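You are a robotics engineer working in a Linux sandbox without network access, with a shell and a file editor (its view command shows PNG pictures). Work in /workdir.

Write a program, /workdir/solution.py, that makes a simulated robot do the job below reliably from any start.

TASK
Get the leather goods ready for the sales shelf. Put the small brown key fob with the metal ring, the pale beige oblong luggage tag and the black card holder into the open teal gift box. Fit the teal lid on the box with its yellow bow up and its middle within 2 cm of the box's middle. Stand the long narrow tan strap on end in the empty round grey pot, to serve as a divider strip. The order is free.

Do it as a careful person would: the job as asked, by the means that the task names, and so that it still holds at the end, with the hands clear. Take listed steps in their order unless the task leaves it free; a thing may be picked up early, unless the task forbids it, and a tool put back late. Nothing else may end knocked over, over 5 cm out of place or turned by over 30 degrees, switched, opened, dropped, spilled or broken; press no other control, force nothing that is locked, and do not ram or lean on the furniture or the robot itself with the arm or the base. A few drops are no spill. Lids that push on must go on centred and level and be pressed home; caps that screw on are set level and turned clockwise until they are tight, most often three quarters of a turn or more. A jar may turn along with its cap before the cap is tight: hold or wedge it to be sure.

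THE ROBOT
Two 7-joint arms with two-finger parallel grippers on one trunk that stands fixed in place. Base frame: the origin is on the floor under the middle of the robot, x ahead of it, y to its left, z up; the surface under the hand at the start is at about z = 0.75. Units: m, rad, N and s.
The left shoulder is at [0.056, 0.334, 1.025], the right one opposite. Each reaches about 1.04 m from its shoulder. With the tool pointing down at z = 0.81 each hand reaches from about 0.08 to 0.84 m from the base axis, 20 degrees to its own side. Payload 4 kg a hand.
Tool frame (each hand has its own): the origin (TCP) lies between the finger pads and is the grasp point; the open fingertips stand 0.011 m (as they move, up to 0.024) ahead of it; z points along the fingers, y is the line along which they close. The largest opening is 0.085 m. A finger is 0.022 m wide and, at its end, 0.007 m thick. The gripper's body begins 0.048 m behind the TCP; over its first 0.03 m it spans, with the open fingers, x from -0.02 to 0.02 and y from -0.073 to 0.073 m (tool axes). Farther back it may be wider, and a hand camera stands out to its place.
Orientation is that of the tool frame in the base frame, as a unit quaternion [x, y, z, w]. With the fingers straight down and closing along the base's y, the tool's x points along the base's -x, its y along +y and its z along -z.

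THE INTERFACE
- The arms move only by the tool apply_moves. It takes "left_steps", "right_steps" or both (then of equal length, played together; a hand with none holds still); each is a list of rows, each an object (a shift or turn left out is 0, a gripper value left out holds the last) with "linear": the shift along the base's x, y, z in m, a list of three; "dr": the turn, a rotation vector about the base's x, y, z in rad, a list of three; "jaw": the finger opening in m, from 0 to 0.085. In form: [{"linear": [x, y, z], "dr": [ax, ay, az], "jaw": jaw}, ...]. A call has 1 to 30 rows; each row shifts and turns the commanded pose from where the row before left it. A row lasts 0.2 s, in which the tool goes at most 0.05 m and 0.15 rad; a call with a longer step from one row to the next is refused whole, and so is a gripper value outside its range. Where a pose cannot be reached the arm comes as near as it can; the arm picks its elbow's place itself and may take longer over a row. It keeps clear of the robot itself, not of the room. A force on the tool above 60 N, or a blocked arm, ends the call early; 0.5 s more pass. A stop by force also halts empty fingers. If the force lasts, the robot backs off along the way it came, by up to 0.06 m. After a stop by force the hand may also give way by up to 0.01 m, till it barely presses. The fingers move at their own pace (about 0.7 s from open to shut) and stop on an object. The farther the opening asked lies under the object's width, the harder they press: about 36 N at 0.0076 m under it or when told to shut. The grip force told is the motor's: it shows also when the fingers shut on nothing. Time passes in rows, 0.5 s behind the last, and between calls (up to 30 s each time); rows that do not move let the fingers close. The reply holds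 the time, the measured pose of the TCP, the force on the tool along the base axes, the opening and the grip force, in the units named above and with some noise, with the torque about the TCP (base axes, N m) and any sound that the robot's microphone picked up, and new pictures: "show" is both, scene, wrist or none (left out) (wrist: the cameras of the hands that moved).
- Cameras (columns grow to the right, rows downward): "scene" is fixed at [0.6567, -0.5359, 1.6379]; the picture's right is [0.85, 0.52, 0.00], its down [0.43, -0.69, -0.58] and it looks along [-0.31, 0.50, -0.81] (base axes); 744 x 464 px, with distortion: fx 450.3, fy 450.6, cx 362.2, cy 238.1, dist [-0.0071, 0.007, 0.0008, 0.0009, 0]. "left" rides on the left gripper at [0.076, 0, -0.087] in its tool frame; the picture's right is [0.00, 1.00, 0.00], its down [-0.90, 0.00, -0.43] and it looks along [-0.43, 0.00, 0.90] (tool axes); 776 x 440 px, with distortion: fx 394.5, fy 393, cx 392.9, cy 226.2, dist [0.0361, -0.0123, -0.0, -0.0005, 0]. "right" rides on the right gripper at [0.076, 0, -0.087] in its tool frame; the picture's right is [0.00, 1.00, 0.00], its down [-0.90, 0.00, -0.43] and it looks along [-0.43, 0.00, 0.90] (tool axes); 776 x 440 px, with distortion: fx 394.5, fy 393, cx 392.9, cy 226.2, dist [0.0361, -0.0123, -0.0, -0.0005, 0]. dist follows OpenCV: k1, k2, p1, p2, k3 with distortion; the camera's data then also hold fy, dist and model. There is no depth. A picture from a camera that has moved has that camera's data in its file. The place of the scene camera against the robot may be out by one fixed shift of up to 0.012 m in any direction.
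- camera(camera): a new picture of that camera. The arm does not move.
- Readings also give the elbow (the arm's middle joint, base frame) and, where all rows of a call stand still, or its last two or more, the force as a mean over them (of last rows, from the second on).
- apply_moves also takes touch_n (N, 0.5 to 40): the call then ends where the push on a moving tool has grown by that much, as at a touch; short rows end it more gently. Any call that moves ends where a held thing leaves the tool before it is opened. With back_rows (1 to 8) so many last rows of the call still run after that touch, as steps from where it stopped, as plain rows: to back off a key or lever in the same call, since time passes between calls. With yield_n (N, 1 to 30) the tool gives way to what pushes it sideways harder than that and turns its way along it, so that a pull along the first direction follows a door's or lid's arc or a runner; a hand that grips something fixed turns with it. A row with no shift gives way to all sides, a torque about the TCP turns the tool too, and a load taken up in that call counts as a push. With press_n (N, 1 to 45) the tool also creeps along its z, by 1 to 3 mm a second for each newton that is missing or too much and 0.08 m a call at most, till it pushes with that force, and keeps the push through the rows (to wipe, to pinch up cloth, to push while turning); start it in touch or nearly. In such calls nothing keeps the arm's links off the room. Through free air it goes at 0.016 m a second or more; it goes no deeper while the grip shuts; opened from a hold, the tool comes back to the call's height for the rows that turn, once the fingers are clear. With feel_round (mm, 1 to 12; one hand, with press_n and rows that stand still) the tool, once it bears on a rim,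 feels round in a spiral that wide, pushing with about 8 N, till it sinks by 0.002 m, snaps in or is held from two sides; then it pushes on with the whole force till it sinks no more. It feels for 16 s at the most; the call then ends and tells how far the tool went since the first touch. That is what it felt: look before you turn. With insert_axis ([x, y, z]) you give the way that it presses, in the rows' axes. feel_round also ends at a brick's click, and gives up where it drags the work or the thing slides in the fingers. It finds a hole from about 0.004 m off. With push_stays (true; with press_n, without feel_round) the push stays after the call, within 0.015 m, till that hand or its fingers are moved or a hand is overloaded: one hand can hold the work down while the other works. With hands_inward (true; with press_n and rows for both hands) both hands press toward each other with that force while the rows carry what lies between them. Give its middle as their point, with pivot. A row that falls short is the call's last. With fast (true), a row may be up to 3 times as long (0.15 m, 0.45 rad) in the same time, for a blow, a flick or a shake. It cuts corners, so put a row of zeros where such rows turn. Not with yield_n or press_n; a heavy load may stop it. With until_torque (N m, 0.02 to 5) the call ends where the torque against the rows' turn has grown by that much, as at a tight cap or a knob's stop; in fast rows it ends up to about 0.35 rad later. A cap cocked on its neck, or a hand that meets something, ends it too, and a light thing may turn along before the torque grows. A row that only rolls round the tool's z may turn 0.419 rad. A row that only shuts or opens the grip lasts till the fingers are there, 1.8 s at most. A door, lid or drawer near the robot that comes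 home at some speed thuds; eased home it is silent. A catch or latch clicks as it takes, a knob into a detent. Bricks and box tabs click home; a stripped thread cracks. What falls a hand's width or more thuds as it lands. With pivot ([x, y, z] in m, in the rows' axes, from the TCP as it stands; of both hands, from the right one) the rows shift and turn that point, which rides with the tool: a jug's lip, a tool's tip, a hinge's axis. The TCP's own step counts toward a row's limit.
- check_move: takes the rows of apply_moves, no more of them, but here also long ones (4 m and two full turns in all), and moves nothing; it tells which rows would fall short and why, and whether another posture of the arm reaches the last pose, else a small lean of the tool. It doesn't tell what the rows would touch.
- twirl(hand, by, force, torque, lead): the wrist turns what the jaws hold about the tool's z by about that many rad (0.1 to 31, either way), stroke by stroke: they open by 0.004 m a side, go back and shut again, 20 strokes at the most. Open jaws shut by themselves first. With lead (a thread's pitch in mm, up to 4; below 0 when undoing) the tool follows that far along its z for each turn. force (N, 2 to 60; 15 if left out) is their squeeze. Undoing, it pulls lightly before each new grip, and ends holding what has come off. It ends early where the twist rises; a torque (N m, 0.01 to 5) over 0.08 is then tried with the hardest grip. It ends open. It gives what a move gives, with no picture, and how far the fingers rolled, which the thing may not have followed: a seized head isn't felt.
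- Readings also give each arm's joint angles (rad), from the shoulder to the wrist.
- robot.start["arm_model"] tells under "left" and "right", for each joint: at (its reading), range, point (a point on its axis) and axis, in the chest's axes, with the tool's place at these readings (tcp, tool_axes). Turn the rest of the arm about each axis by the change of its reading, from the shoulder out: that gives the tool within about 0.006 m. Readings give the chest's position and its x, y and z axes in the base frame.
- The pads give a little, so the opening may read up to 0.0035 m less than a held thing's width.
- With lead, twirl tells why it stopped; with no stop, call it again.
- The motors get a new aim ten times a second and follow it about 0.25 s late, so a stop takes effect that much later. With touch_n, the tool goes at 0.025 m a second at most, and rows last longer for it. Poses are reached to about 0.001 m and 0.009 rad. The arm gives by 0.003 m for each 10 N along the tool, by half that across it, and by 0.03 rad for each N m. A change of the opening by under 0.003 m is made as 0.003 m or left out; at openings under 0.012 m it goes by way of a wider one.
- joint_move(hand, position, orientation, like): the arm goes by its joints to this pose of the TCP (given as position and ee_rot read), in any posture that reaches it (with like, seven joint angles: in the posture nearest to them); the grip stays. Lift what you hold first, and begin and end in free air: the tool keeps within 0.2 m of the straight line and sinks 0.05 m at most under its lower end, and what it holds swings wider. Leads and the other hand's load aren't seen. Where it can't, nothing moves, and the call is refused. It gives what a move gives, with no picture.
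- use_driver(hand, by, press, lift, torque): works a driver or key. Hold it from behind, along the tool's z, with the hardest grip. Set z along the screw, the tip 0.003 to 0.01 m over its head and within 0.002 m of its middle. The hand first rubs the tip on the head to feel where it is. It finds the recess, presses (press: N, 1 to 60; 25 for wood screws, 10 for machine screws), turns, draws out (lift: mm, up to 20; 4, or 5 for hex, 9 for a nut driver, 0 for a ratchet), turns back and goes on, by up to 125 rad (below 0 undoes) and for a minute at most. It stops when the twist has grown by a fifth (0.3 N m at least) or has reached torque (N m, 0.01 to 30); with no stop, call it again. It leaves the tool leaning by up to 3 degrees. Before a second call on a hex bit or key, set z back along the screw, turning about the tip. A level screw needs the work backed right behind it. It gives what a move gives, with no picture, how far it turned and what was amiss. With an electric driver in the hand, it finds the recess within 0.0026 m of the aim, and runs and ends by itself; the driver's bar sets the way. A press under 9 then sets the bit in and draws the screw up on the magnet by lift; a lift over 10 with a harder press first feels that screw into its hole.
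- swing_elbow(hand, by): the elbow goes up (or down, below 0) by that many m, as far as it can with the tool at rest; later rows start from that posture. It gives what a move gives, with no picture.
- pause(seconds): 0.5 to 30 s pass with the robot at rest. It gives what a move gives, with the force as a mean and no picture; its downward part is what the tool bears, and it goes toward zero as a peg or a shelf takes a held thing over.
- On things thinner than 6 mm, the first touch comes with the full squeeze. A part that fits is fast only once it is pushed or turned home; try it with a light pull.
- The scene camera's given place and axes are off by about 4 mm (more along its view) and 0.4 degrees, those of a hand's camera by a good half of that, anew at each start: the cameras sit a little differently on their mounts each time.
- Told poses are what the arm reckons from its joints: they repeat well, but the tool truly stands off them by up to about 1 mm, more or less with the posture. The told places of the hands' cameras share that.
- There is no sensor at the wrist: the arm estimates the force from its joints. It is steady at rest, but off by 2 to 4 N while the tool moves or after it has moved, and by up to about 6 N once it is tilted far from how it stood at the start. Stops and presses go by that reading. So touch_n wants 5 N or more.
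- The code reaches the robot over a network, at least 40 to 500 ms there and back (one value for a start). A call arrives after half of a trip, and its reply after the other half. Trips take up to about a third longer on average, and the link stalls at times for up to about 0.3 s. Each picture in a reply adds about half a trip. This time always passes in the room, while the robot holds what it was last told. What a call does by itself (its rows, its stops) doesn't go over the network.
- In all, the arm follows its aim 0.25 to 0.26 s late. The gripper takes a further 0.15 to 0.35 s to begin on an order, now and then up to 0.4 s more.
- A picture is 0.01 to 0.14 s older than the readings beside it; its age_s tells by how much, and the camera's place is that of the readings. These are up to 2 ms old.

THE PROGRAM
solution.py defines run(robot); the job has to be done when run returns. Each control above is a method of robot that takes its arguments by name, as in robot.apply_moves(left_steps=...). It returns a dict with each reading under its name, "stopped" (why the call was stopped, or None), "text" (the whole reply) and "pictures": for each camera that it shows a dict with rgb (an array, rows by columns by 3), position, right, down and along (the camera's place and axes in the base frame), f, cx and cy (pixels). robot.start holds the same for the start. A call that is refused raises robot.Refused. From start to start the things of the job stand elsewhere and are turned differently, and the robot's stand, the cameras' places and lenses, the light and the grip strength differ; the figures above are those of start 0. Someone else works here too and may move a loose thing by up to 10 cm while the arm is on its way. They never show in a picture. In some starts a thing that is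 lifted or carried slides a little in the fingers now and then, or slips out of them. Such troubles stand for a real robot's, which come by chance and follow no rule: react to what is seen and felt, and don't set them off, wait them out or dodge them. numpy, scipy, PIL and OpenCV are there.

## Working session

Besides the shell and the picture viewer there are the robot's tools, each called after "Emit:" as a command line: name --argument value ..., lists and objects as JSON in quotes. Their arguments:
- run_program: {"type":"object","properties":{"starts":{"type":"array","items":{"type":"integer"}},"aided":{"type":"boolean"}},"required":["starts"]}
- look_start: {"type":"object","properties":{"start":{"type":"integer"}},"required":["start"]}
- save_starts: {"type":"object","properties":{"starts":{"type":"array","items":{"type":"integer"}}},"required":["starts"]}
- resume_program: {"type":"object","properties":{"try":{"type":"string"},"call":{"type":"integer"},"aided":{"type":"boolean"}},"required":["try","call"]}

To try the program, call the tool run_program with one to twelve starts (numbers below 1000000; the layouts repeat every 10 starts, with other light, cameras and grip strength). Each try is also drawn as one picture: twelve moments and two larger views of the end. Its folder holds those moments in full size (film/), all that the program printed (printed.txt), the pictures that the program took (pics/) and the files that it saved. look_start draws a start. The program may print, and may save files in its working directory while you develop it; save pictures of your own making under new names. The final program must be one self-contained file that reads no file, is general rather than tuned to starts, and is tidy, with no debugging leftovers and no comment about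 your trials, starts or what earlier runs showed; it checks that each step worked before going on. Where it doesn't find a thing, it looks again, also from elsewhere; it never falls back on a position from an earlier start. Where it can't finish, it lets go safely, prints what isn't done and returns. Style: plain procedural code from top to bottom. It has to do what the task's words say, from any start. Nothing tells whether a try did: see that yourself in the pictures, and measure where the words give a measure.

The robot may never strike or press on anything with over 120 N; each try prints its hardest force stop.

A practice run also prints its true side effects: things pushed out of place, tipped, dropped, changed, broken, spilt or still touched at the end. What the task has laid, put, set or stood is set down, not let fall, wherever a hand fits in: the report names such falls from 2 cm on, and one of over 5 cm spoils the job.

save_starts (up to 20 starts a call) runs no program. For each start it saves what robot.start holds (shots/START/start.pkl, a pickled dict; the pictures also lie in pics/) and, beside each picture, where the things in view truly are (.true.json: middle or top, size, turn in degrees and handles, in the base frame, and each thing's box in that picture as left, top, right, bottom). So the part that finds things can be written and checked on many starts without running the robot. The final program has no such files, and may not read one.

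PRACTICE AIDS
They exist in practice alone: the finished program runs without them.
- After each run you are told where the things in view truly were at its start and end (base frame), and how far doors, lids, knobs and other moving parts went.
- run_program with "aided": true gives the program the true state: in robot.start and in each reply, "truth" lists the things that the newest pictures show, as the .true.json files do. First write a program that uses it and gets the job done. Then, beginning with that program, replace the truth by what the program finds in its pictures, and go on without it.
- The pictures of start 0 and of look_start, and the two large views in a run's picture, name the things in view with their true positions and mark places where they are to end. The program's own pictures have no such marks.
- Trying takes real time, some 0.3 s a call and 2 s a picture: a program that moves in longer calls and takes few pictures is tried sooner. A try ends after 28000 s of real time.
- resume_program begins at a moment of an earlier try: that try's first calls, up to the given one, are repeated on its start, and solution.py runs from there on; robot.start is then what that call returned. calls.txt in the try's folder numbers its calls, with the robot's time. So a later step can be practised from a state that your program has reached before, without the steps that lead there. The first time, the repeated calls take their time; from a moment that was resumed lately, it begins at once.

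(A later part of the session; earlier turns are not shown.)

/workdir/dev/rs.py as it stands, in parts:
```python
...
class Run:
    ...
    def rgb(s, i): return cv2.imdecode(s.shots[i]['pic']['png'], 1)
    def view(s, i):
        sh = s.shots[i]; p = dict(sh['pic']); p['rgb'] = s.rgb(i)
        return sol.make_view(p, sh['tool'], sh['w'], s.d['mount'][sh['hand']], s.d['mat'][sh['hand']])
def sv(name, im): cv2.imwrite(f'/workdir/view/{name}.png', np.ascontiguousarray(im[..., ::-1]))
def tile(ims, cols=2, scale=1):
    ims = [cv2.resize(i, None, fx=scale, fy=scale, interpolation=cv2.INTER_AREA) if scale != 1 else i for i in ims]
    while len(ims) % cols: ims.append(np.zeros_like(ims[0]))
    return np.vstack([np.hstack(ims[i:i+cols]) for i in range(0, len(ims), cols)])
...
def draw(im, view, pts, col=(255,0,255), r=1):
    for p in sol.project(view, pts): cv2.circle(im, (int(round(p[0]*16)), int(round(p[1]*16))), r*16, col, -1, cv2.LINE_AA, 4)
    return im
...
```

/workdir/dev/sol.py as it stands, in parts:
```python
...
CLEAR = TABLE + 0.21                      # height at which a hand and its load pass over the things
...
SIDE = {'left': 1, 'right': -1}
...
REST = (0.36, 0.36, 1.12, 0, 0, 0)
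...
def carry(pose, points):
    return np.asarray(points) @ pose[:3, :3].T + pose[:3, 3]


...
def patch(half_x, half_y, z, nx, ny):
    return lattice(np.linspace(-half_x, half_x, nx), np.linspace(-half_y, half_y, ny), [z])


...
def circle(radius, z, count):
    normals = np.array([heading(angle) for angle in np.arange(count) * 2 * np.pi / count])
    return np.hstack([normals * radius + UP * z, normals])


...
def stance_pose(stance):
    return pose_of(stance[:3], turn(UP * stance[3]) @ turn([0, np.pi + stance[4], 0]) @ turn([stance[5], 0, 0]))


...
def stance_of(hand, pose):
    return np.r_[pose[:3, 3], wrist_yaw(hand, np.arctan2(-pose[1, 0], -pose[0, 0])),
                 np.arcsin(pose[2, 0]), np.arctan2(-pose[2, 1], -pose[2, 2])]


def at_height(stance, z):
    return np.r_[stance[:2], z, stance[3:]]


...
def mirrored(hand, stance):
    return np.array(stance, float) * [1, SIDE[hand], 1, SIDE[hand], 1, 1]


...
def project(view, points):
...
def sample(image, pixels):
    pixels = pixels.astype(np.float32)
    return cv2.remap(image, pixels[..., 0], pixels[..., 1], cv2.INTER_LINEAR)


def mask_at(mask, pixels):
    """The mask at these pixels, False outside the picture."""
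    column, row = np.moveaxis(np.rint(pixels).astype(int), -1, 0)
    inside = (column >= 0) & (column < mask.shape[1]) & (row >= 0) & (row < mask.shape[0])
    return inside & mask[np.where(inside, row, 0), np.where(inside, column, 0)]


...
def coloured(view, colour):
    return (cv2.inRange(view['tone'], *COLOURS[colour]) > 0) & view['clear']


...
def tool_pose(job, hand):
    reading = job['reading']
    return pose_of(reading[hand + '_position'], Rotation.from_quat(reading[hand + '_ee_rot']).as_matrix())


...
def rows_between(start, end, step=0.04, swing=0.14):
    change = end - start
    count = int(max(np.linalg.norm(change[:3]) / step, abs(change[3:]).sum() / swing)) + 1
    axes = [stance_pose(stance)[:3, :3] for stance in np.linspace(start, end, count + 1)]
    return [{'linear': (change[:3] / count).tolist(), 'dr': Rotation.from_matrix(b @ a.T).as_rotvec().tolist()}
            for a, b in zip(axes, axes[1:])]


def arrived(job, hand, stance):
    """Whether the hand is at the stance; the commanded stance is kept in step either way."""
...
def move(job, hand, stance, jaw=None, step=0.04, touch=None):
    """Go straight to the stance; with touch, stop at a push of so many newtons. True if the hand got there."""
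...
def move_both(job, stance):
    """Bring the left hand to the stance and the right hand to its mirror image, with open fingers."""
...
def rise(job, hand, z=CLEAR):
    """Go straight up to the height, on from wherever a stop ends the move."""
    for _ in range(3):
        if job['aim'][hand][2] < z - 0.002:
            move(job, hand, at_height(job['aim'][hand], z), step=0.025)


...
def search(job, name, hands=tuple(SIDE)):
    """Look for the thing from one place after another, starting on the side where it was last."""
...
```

View /workdir/view/s.png

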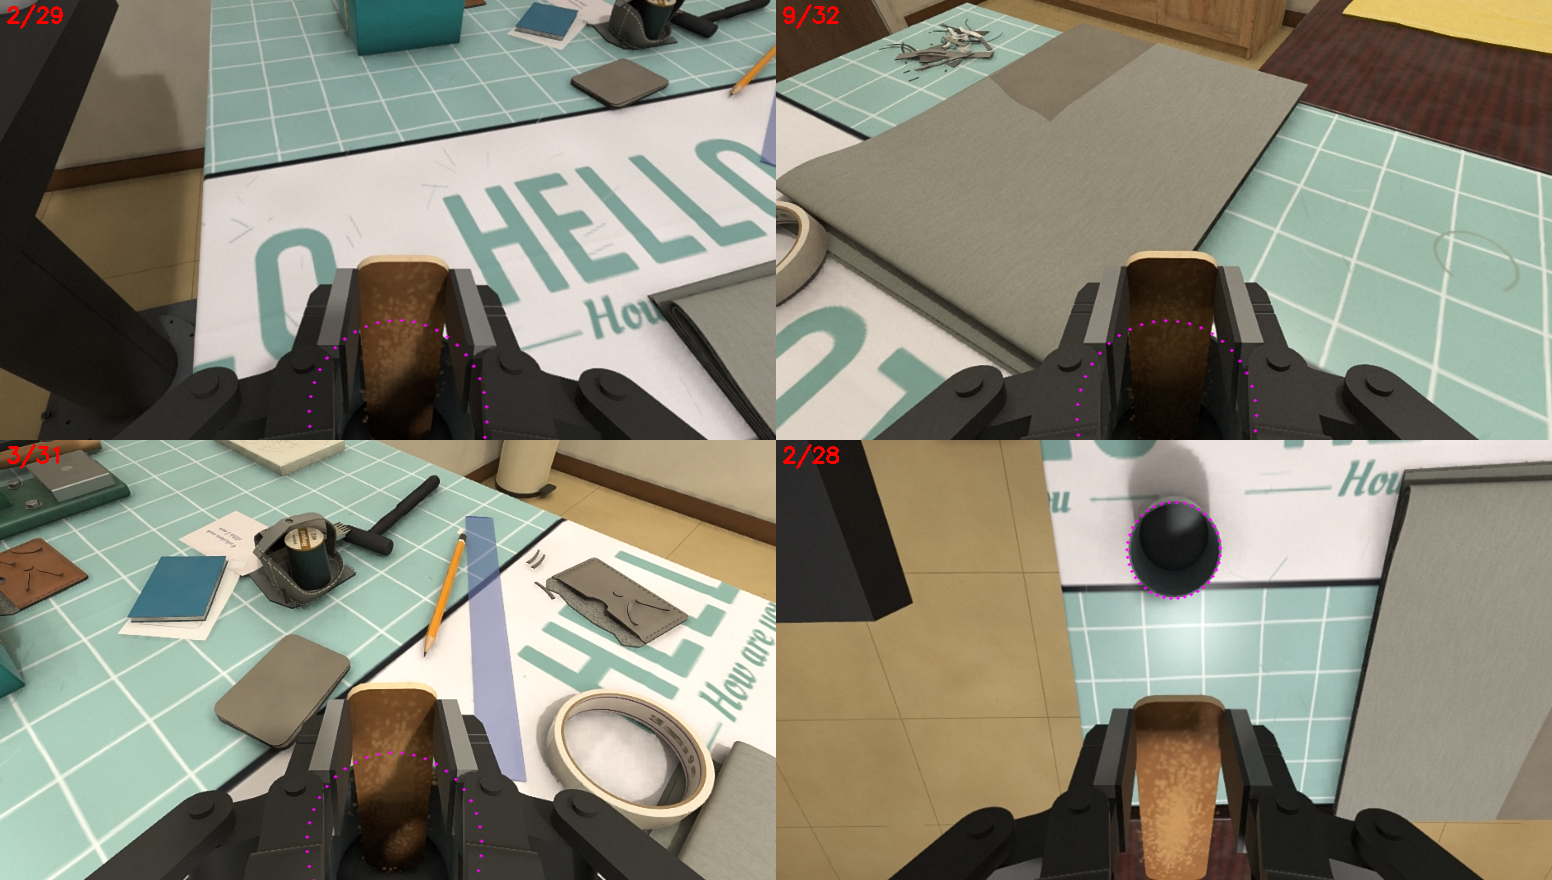

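```bash
cd /workdir; grep -h "SHORT" runs/013_start3/log.txt | head -1 | cut -c1-420; cat > dev/x2.py <<'E'

def run(robot):
    job = {'robot': robot, 'reading': robot.start, 'aim': {}, 'mount': {}, 'mat': {}, 'survey': [], 'where': {},
           'loads': {}, 'blocked': [], 'done': [], 'lid_moved': False}
    f = open('log.txt', 'w')
    for hand in SIDE:
        job['aim'][hand] = stance_of(hand, tool_pose(job, hand))
    move_both(job, REST)
    home = list(job['reading']['right_joint angles'])
    print('home', home, job['reading']['left_joint angles'], file=f)
    def tail(r):
        t = r['text']; i = t.find('chest axes')
        return ' '.join(t[i:].split('\n')[1:])[:330]
    hand = 'right'
    for st in ([0.2614, -0.1449, 0.785, -0.267, -0.1, 0], [0.2614, -0.1449, 0.785, -0.267, 0.15, 0], [0.3045, -0.1585, 0.785, -3.2, 0.3, 0], [0.3175, -0.1457, 0.785, 0, -0.3, 0],
               [0.345, -0.168, 0.785, -3.41, -0.26, 0], [0.31, -0.159, 0.785, -3.41, 0, 0], [0.41, -0.0286, 0.9306, -1.25, 0.015, 0.05], [0.28, -0.15, 0.785, -0.17, -0.26, 0]):
        st = np.array(st); up = at_height(st, CLEAR + 0.03)
        rows = rows_between(job['aim'][hand], up, 0.12, 0.42) + rows_between(up, st, 0.12, 0.42)
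        print('\nTARGET', st, '\n coarse:', robot.check_move(right_steps=rows[:30])['text'][:260], file=f)
        ok = move(job, hand, up)
        print(' up', ok, job['reading']['right_joint angles'], tail(job['reading']) if not ok else '', file=f)
        print(' fine:', robot.check_move(right_steps=rows_between(job['aim'][hand], st, 0.01))['text'][:260], file=f)
        ok = move(job, hand, st, step=0.01, touch=7)
        print(' down', ok, job['reading']['right_joint angles'], np.round(job['aim'][hand], 3), tail(job['reading']) if not ok else '', file=f)
        rise(job, hand); move(job, hand, mirrored(hand, REST))
        print(' rest', job['reading']['right_joint angles'], file=f)
        pose = stance_pose(mirrored(hand, REST)); t0 = job['reading']['t']
        job['reading'] = robot.joint_move(hand=hand, position=pose[:3, 3].tolist(), orientation=Rotation.from_matrix(pose[:3, :3]).as_quat().tolist(), like=home)
        print(' jm', arrived(job, hand, mirrored(hand, REST)), job['reading']['t'] - t0, job['reading']['right_joint angles'], tail(job['reading']), file=f)
    f.close()
E
cat dev/sol.py dev/x2.py > solution.py
```

```text
  214   = move  left [0.4527 -0.0738 0.99 0 0 0] 0.085 -> False SHORT t: 213.5 left_position: [0.501, 0.0468, 0.99] left_ee_rot: [-0.212, 0.977, -0.001, 0.0] left_force: [-1.5, -0.2, 0.1] left_wrist_torque: [-0.04, -0.05, 0.25] left_gripper_width: 0.0847 left_grasp_force: 0.2 left_joint angles: [3.065, -0.97, 1.644, 1.316, 0.972 [0.501 0.0468 0.99 0.4274 0.0004 0.002]
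```

Emit:
run_program --starts '[9]' --aided true

```text
start 9: the program ran to its end; ended at 156 s after 57 calls; force stops 0; side effects: none; picture: runs/015_start9/film.png
truly, at the start (base frame, m): leather key fob middle [0.393, 0.31, 0.753], turned -132.0 degrees; gift box top [0.59, 0.15, 0.754], turned 90.0 degrees; leather luggage tag middle [0.392, -0.376, 0.751], turned 38.0 degrees; plain card holder middle [0.41, 0.185, 0.753], turned -54.0 degrees; box lid middle [0.558, -0.055, 0.776], turned -4.0 degrees; gift box middle [0.59, 0.15, 0.798], turned 90.0 degrees; leather strap middle [0.44, 0.071, 0.751], turned 98.0 degrees; brush pot middle [0.597, -0.3, 0.792], turned 61.0 degrees; rivet press ram middle [0.79, 0.35, 0.895], slid to -0.0 (shut 0.0, open 0.026); rivet press lever middle [0.828, 0.384, 1.039], turned to -0.0 degrees (shut 0.0, open 55.0); brown whisker middle [0.688, 0.255, 0.756], turned -62.0 degrees; brown whisker middle [0.694, 0.205, 0.756], turned 74.0 degrees; brown nose middle [0.701, 0.231, 0.755], turned 96.0 degrees; brown cat holder middle [0.693, 0.23, 0.753], turned 96.0 degrees; crooked brown whisker middle [0.709, 0.259, 0.756], turned 144.0 degrees; brown whisker middle [0.713, 0.207, 0.756], turned -62.0 degrees
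truly, at the end (base frame, m): leather key fob middle [0.393, 0.31, 0.753], turned -132.0 degrees; gift box top [0.59, 0.15, 0.754], turned 90.0 degrees; leather luggage tag middle [0.392, -0.376, 0.751], turned 38.0 degrees; plain card holder middle [0.41, 0.185, 0.753], turned -54.0 degrees; box lid middle [0.558, -0.055, 0.776], turned -4.0 degrees; gift box middle [0.59, 0.15, 0.798], turned 90.0 degrees; leather strap middle [0.44, 0.071, 0.751], turned 98.0 degrees; brush pot middle [0.597, -0.3, 0.792], turned 61.0 degrees
truly, parts that move: rivet press ram slides from 0 (shut) to 26 (open) mm: -0 at the start, -0 to -0 on the way, -0 at the end; rivet press lever turns from 0 (shut) to 55 (open) degrees: -0 at the start, -0 to -0 on the way, -0 at the end
```

```bash
cd /workdir; cat runs/015_start9/log.txt
```

```text
home [-1.583, 0.169, -1.663, 1.625, 0.169, 1.531, 3.049] [-1.569, 0.162, -1.642, 1.625, 0.161, 1.531, 3.06]

TARGET [ 0.2614 -0.1449  0.785  -0.267  -0.1     0.    ] 
 coarse: every row is in reach
 up True [-1.602, 0.042, -2.396, 2.091, 0.14, 1.033, 2.011] 
 fine: every row is in reach
 down True [-2.108, -0.489, -2.772, 2.454, -0.476, 0.188, 2.63] [ 0.261 -0.145  0.785 -0.267 -0.1    0.   ] 
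 rest [-1.44, 0.361, -1.773, 1.625, 0.346, 1.588, 2.803]
 jm True 1.3000000000000007 [-1.527, 0.232, -1.688, 1.623, 0.225, 1.546, 2.971] 

TARGET [ 0.2614 -0.1449  0.785  -0.267   0.15    0.    ] 
 coarse: every row is in reach
 up True [-1.513, -0.185, -1.906, 1.981, -0.278, 1.237, 2.599] 
 fine: every row is in reach
 down True [-2.244, -0.557, -2.655, 2.316, -0.707, 0.557, 3.067] [ 0.261 -0.145  0.785 -0.267  0.15   0.   ] 
 rest [-1.574, 0.166, -1.646, 1.627, 0.162, 1.529, 3.06]
 jm True 1.1000000000000014 [-1.534, 0.223, -1.688, 1.625, 0.222, 1.545, 2.974] 

TARGET [ 0.3045 -0.1585  0.785  -3.2     0.3     0.    ] 
 coarse: every row is in reach
 up True [-1.403, -1.143, -0.784, 2.166, -0.927, 1.641, 0.651] 
 fine: every row is in reach
 down True [-1.489, -1.529, -1.239, 2.51, -1.492, 1.524, 0.819] [ 0.304 -0.158  0.785 -3.2    0.3    0.   ] 
 rest [-1.564, 0.162, -1.637, 1.625, 0.161, 1.531, 3.063]
 jm True 1.0999999999999943 [-1.525, 0.223, -1.679, 1.623, 0.22, 1.545, 2.979] 

TARGET [ 0.3175 -0.1457  0.785   0.     -0.3     0.    ] 
 coarse: every row is in reach
 up True [-1.555, 0.045, -2.347, 2.136, 0.333, 0.853, 2.152] 
 fine: every row is in reach
 down True [-2.114, -0.532, -2.763, 2.487, -0.124, -0.073, 2.545] [ 0.318 -0.146  0.785  0.    -0.3    0.   ] 
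 rest [-1.408, 0.41, -1.81, 1.63, 0.393, 1.606, 2.735]
 jm True 1.5 [-1.531, 0.222, -1.682, 1.625, 0.22, 1.546, 2.978] 

TARGET [ 0.345 -0.168  0.785 -3.41  -0.26   0.   ] 
 coarse: every row is in reach
 up True [-1.922, -0.586, -1.749, 1.759, -0.585, 1.573, 0.03] 
 fine: every row is in reach
 down True [-2.119, -0.923, -2.039, 2.032, -0.965, 1.178, 0.356] [ 0.345 -0.168  0.785 -3.41  -0.26   0.   ] 
 rest [-1.436, 0.358, -1.775, 1.63, 0.353, 1.583, 2.798]
 jm True 1.2999999999999972 [-1.527, 0.222, -1.677, 1.623, 0.22, 1.546, 2.983] 

TARGET [ 0.31  -0.159  0.785 -3.41   0.     0.   ] 
 coarse: every row is in reach
 up True [-1.681, -0.127, -2.114, 1.974, -0.119, 1.101, -0.651] 
 fine: every row is in reach
 down True [-2.157, -0.576, -2.519, 2.307, -0.771, 0.469, 0.003] [ 0.31  -0.159  0.785 -3.41   0.     0.   ] 
 rest [-1.58, 0.166, -1.653, 1.628, 0.161, 1.527, 3.06]
 jm True 1.1000000000000085 [-1.536, 0.223, -1.688, 1.625, 0.22, 1.543, 2.978] 

TARGET [ 0.41   -0.0286  0.9306 -1.25    0.015   0.05  ] 
 coarse: every row is in reach
 up True [0.37, 0.496, -0.503, 1.461, 0.204, 1.288, 1.0] 
 fine: every row is in reach
 down True [0.377, 0.555, -0.485, 1.569, 0.237, 1.126, 0.977] [ 0.41  -0.029  0.931 -1.25   0.015  0.05 ] 
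 rest [-1.407, 0.386, -1.785, 1.621, 0.374, 1.606, 2.758]
 jm True 2.200000000000017 [-1.525, 0.225, -1.681, 1.623, 0.222, 1.546, 2.976] 

TARGET [ 0.28  -0.15   0.785 -0.17  -0.26   0.   ] 
 coarse: every row is in reach
 up True [-1.635, 0.075, -2.536, 2.155, 0.34, 0.951, 1.885] 
 fine: every row is in reach
 down True [-1.967, -0.524, -2.698, 2.512, 0.105, 0.0, 2.063] [ 0.28  -0.15   0.785 -0.17  -0.26   0.   ] 
 rest [-1.401, 0.403, -1.794, 1.623, 0.386, 1.611, 2.747]
 jm True 1.5 [-1.518, 0.225, -1.674, 1.623, 0.222, 1.546, 2.976] 
```

```bash
cd /workdir/dev
python - <<'E'
from rs import *
import re
for s in range(10):
    r=Run(f'013_start{s}'); L=open(f'../runs/013_start{s}/log.txt').read().split('\n')
    ids=[int(re.search(r'shot (\d+)',L[k-1]).group(1)) for k,l in enumerate(L) if 'pot_is_there' in l and 'shot' in L[k-1]][:2]
    for i in ids:
        v=r.view(i); pot=r.shots[i]['where']['pot']
        px=project(v,carry(pot,np.vstack([circle(q,.004,30)[:,:3] for q in (.008,.016,.024)]))); m=mask_at(v['clear'],px)
        l=sample(v['tone'],px[None])[0,m,2]
        px2=project(v,carry(pot,circle(.13,0,60)[:,:3])); m2=mask_at(v['clear'],px2); l2=sample(v['tone'],px2[None])[0,m2,2]
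        print(s,i,m.sum(),np.percentile(l,[10,50,75,90]).round(2),'table',np.percentile(l2,[10,50,90]).round(2) if m2.any() else '')
r=Run('013_start7')
for i,sh in enumerate(r.shots):
    t=sh['T'].get('strap')
    if t and t['centre'][2]>.8 and not sh['load']: print(i,sh['hand'],sh['tool'][:3,3],t['centre'],t['tilt'])
E
```

```text
1 37 35 [-2.95 -2.57 -2.32 -2.05] table [0.06 0.33 0.36]
2 29 35 [-2.97 -2.67 -2.21 -1.85] table [0.05 0.35 0.38]
2 31 31 [-3.07 -2.56 -2.1  -1.73] table [0.07 0.35 0.39]
3 31 42 [-2.75 -2.18 -1.77 -1.39] table [-0.32  0.06  0.27]
5 35 45 [-3.   -2.53 -2.12 -1.95] table [0.03 0.21 0.31]
5 37 45 [-3.12 -2.61 -2.1  -1.95] table [-0.03  0.16  0.25]
6 29 38 [-3.08 -2.52 -2.03 -1.43] table [-0.28  0.06  0.39]
7 34 37 [-3.06 -2.56 -2.22 -2.02] table [-1.39  0.1   0.25]
7 44 39 [-3.11 -2.49 -2.11 -1.98] table [-1.    0.17  0.32]
8 37 39 [-3.1  -2.72 -2.29 -2.02] table [-0.49 -0.03  0.26]
8 39 40 [-3.02 -2.64 -2.27 -1.9 ] table [-0.39  0.07  0.33]
9 32 33 [-2.76 -2.63 -2.42 -2.31] table [-0.2   0.15  0.2 ]
9 34 28 [-2.88 -2.73 -2.6  -2.53] table [-0.28  0.06  0.1 ]
46 right [ 0.4338 -0.2881  1.0101] [0.443, -0.308, 0.815] 67
47 right [ 0.4269 -0.4009  0.9897] [0.443, -0.308, 0.815] 67
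48 right [ 0.3811 -0.0513  1.1504] [0.443, -0.308, 0.815] 67
49 right [ 0.5602 -0.0195  1.1002] [0.443, -0.308, 0.815] 67
50 right [ 0.5216 -0.0197  1.1001] [0.443, -0.308, 0.815] 67
51 right [ 0.4597 -0.3001  1.1206] [0.443, -0.308, 0.815] 67
52 right [ 0.3806 -0.3303  1.1496] [0.443, -0.308, 0.815] 67
53 left [0.3797 0.0494 1.1499] [0.443, -0.308, 0.815] 67
54 left [0.5596 0.0202 1.0991] [0.443, -0.308, 0.815] 67
55 left [0.521  0.0203 1.1002] [0.443, -0.308, 0.815] 67
56 left [0.4599 0.2995 1.1203] [0.443, -0.308, 0.815] 67
57 left [0.3795 0.3297 1.1496] [0.443, -0.308, 0.815] 67
58 left [0.3798 0.0497 1.1507] [0.443, -0.308, 0.815] 67
59 left [0.5605 0.0205 1.1015] [0.443, -0.308, 0.815] 67
60 left [0.5189 0.0203 1.099 ] [0.443, -0.308, 0.815] 67
61 left [0.4598 0.299  1.1198] [0.443, -0.308, 0.815] 67
62 left [0.3808 0.3306 1.1496] [0.443, -0.308, 0.815] 67
63 right [ 0.3795 -0.0499  1.1491] [0.443, -0.308, 0.815] 67
64 right [ 0.5603 -0.0202  1.1002] [0.443, -0.308, 0.815] 67
65 right [ 0.5194 -0.0201  1.0998] [0.443, -0.308, 0.815] 67
66 right [ 0.4603 -0.2994  1.1204] [0.443, -0.308, 0.815] 67
67 right [ 0.3802 -0.3302  1.1503] [0.443, -0.308, 0.815] 67
```

```bash
cd /workdir/dev; python - <<'E'
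from rs import *
r=Run('013_start7'); ims=[]
for i in (46,47):
    v=r.view(i); pot=r.shots[i]['where']['pot']
    mouth = project(v, carry(pot, patch(0.02, 0.02, .085, 15, 15)))
    print([round(mask_at(coloured(v,c),mouth).mean(),2) for c in ('tan','brown','slate','black','beige')])
    c=project(v,carry(pot,[0,0,.085])).astype(int); x0=max(0,c[0]-100); y0=max(0,c[1]-100)
    im=draw(r.rgb(i).copy(),v,carry(pot,circle(.032,.085,24)[:,:3]))[y0:y0+200,x0:x0+200]
    m=np.dstack([coloured(v,'tan')|coloured(v,'brown'),coloured(v,'slate'),coloured(v,'black')]).astype(np.uint8)[y0:y0+200,x0:x0+200]*255
    ims+=[im,m]
sv('s',tile(ims,4,1.8))
E
```

```text
[np.float64(0.16), np.float64(0.0), np.float64(0.08), np.float64(0.52), np.float64(0.0)]
[np.float64(0.31), np.float64(0.17), np.float64(0.28), np.float64(0.03), np.float64(0.0)]
```

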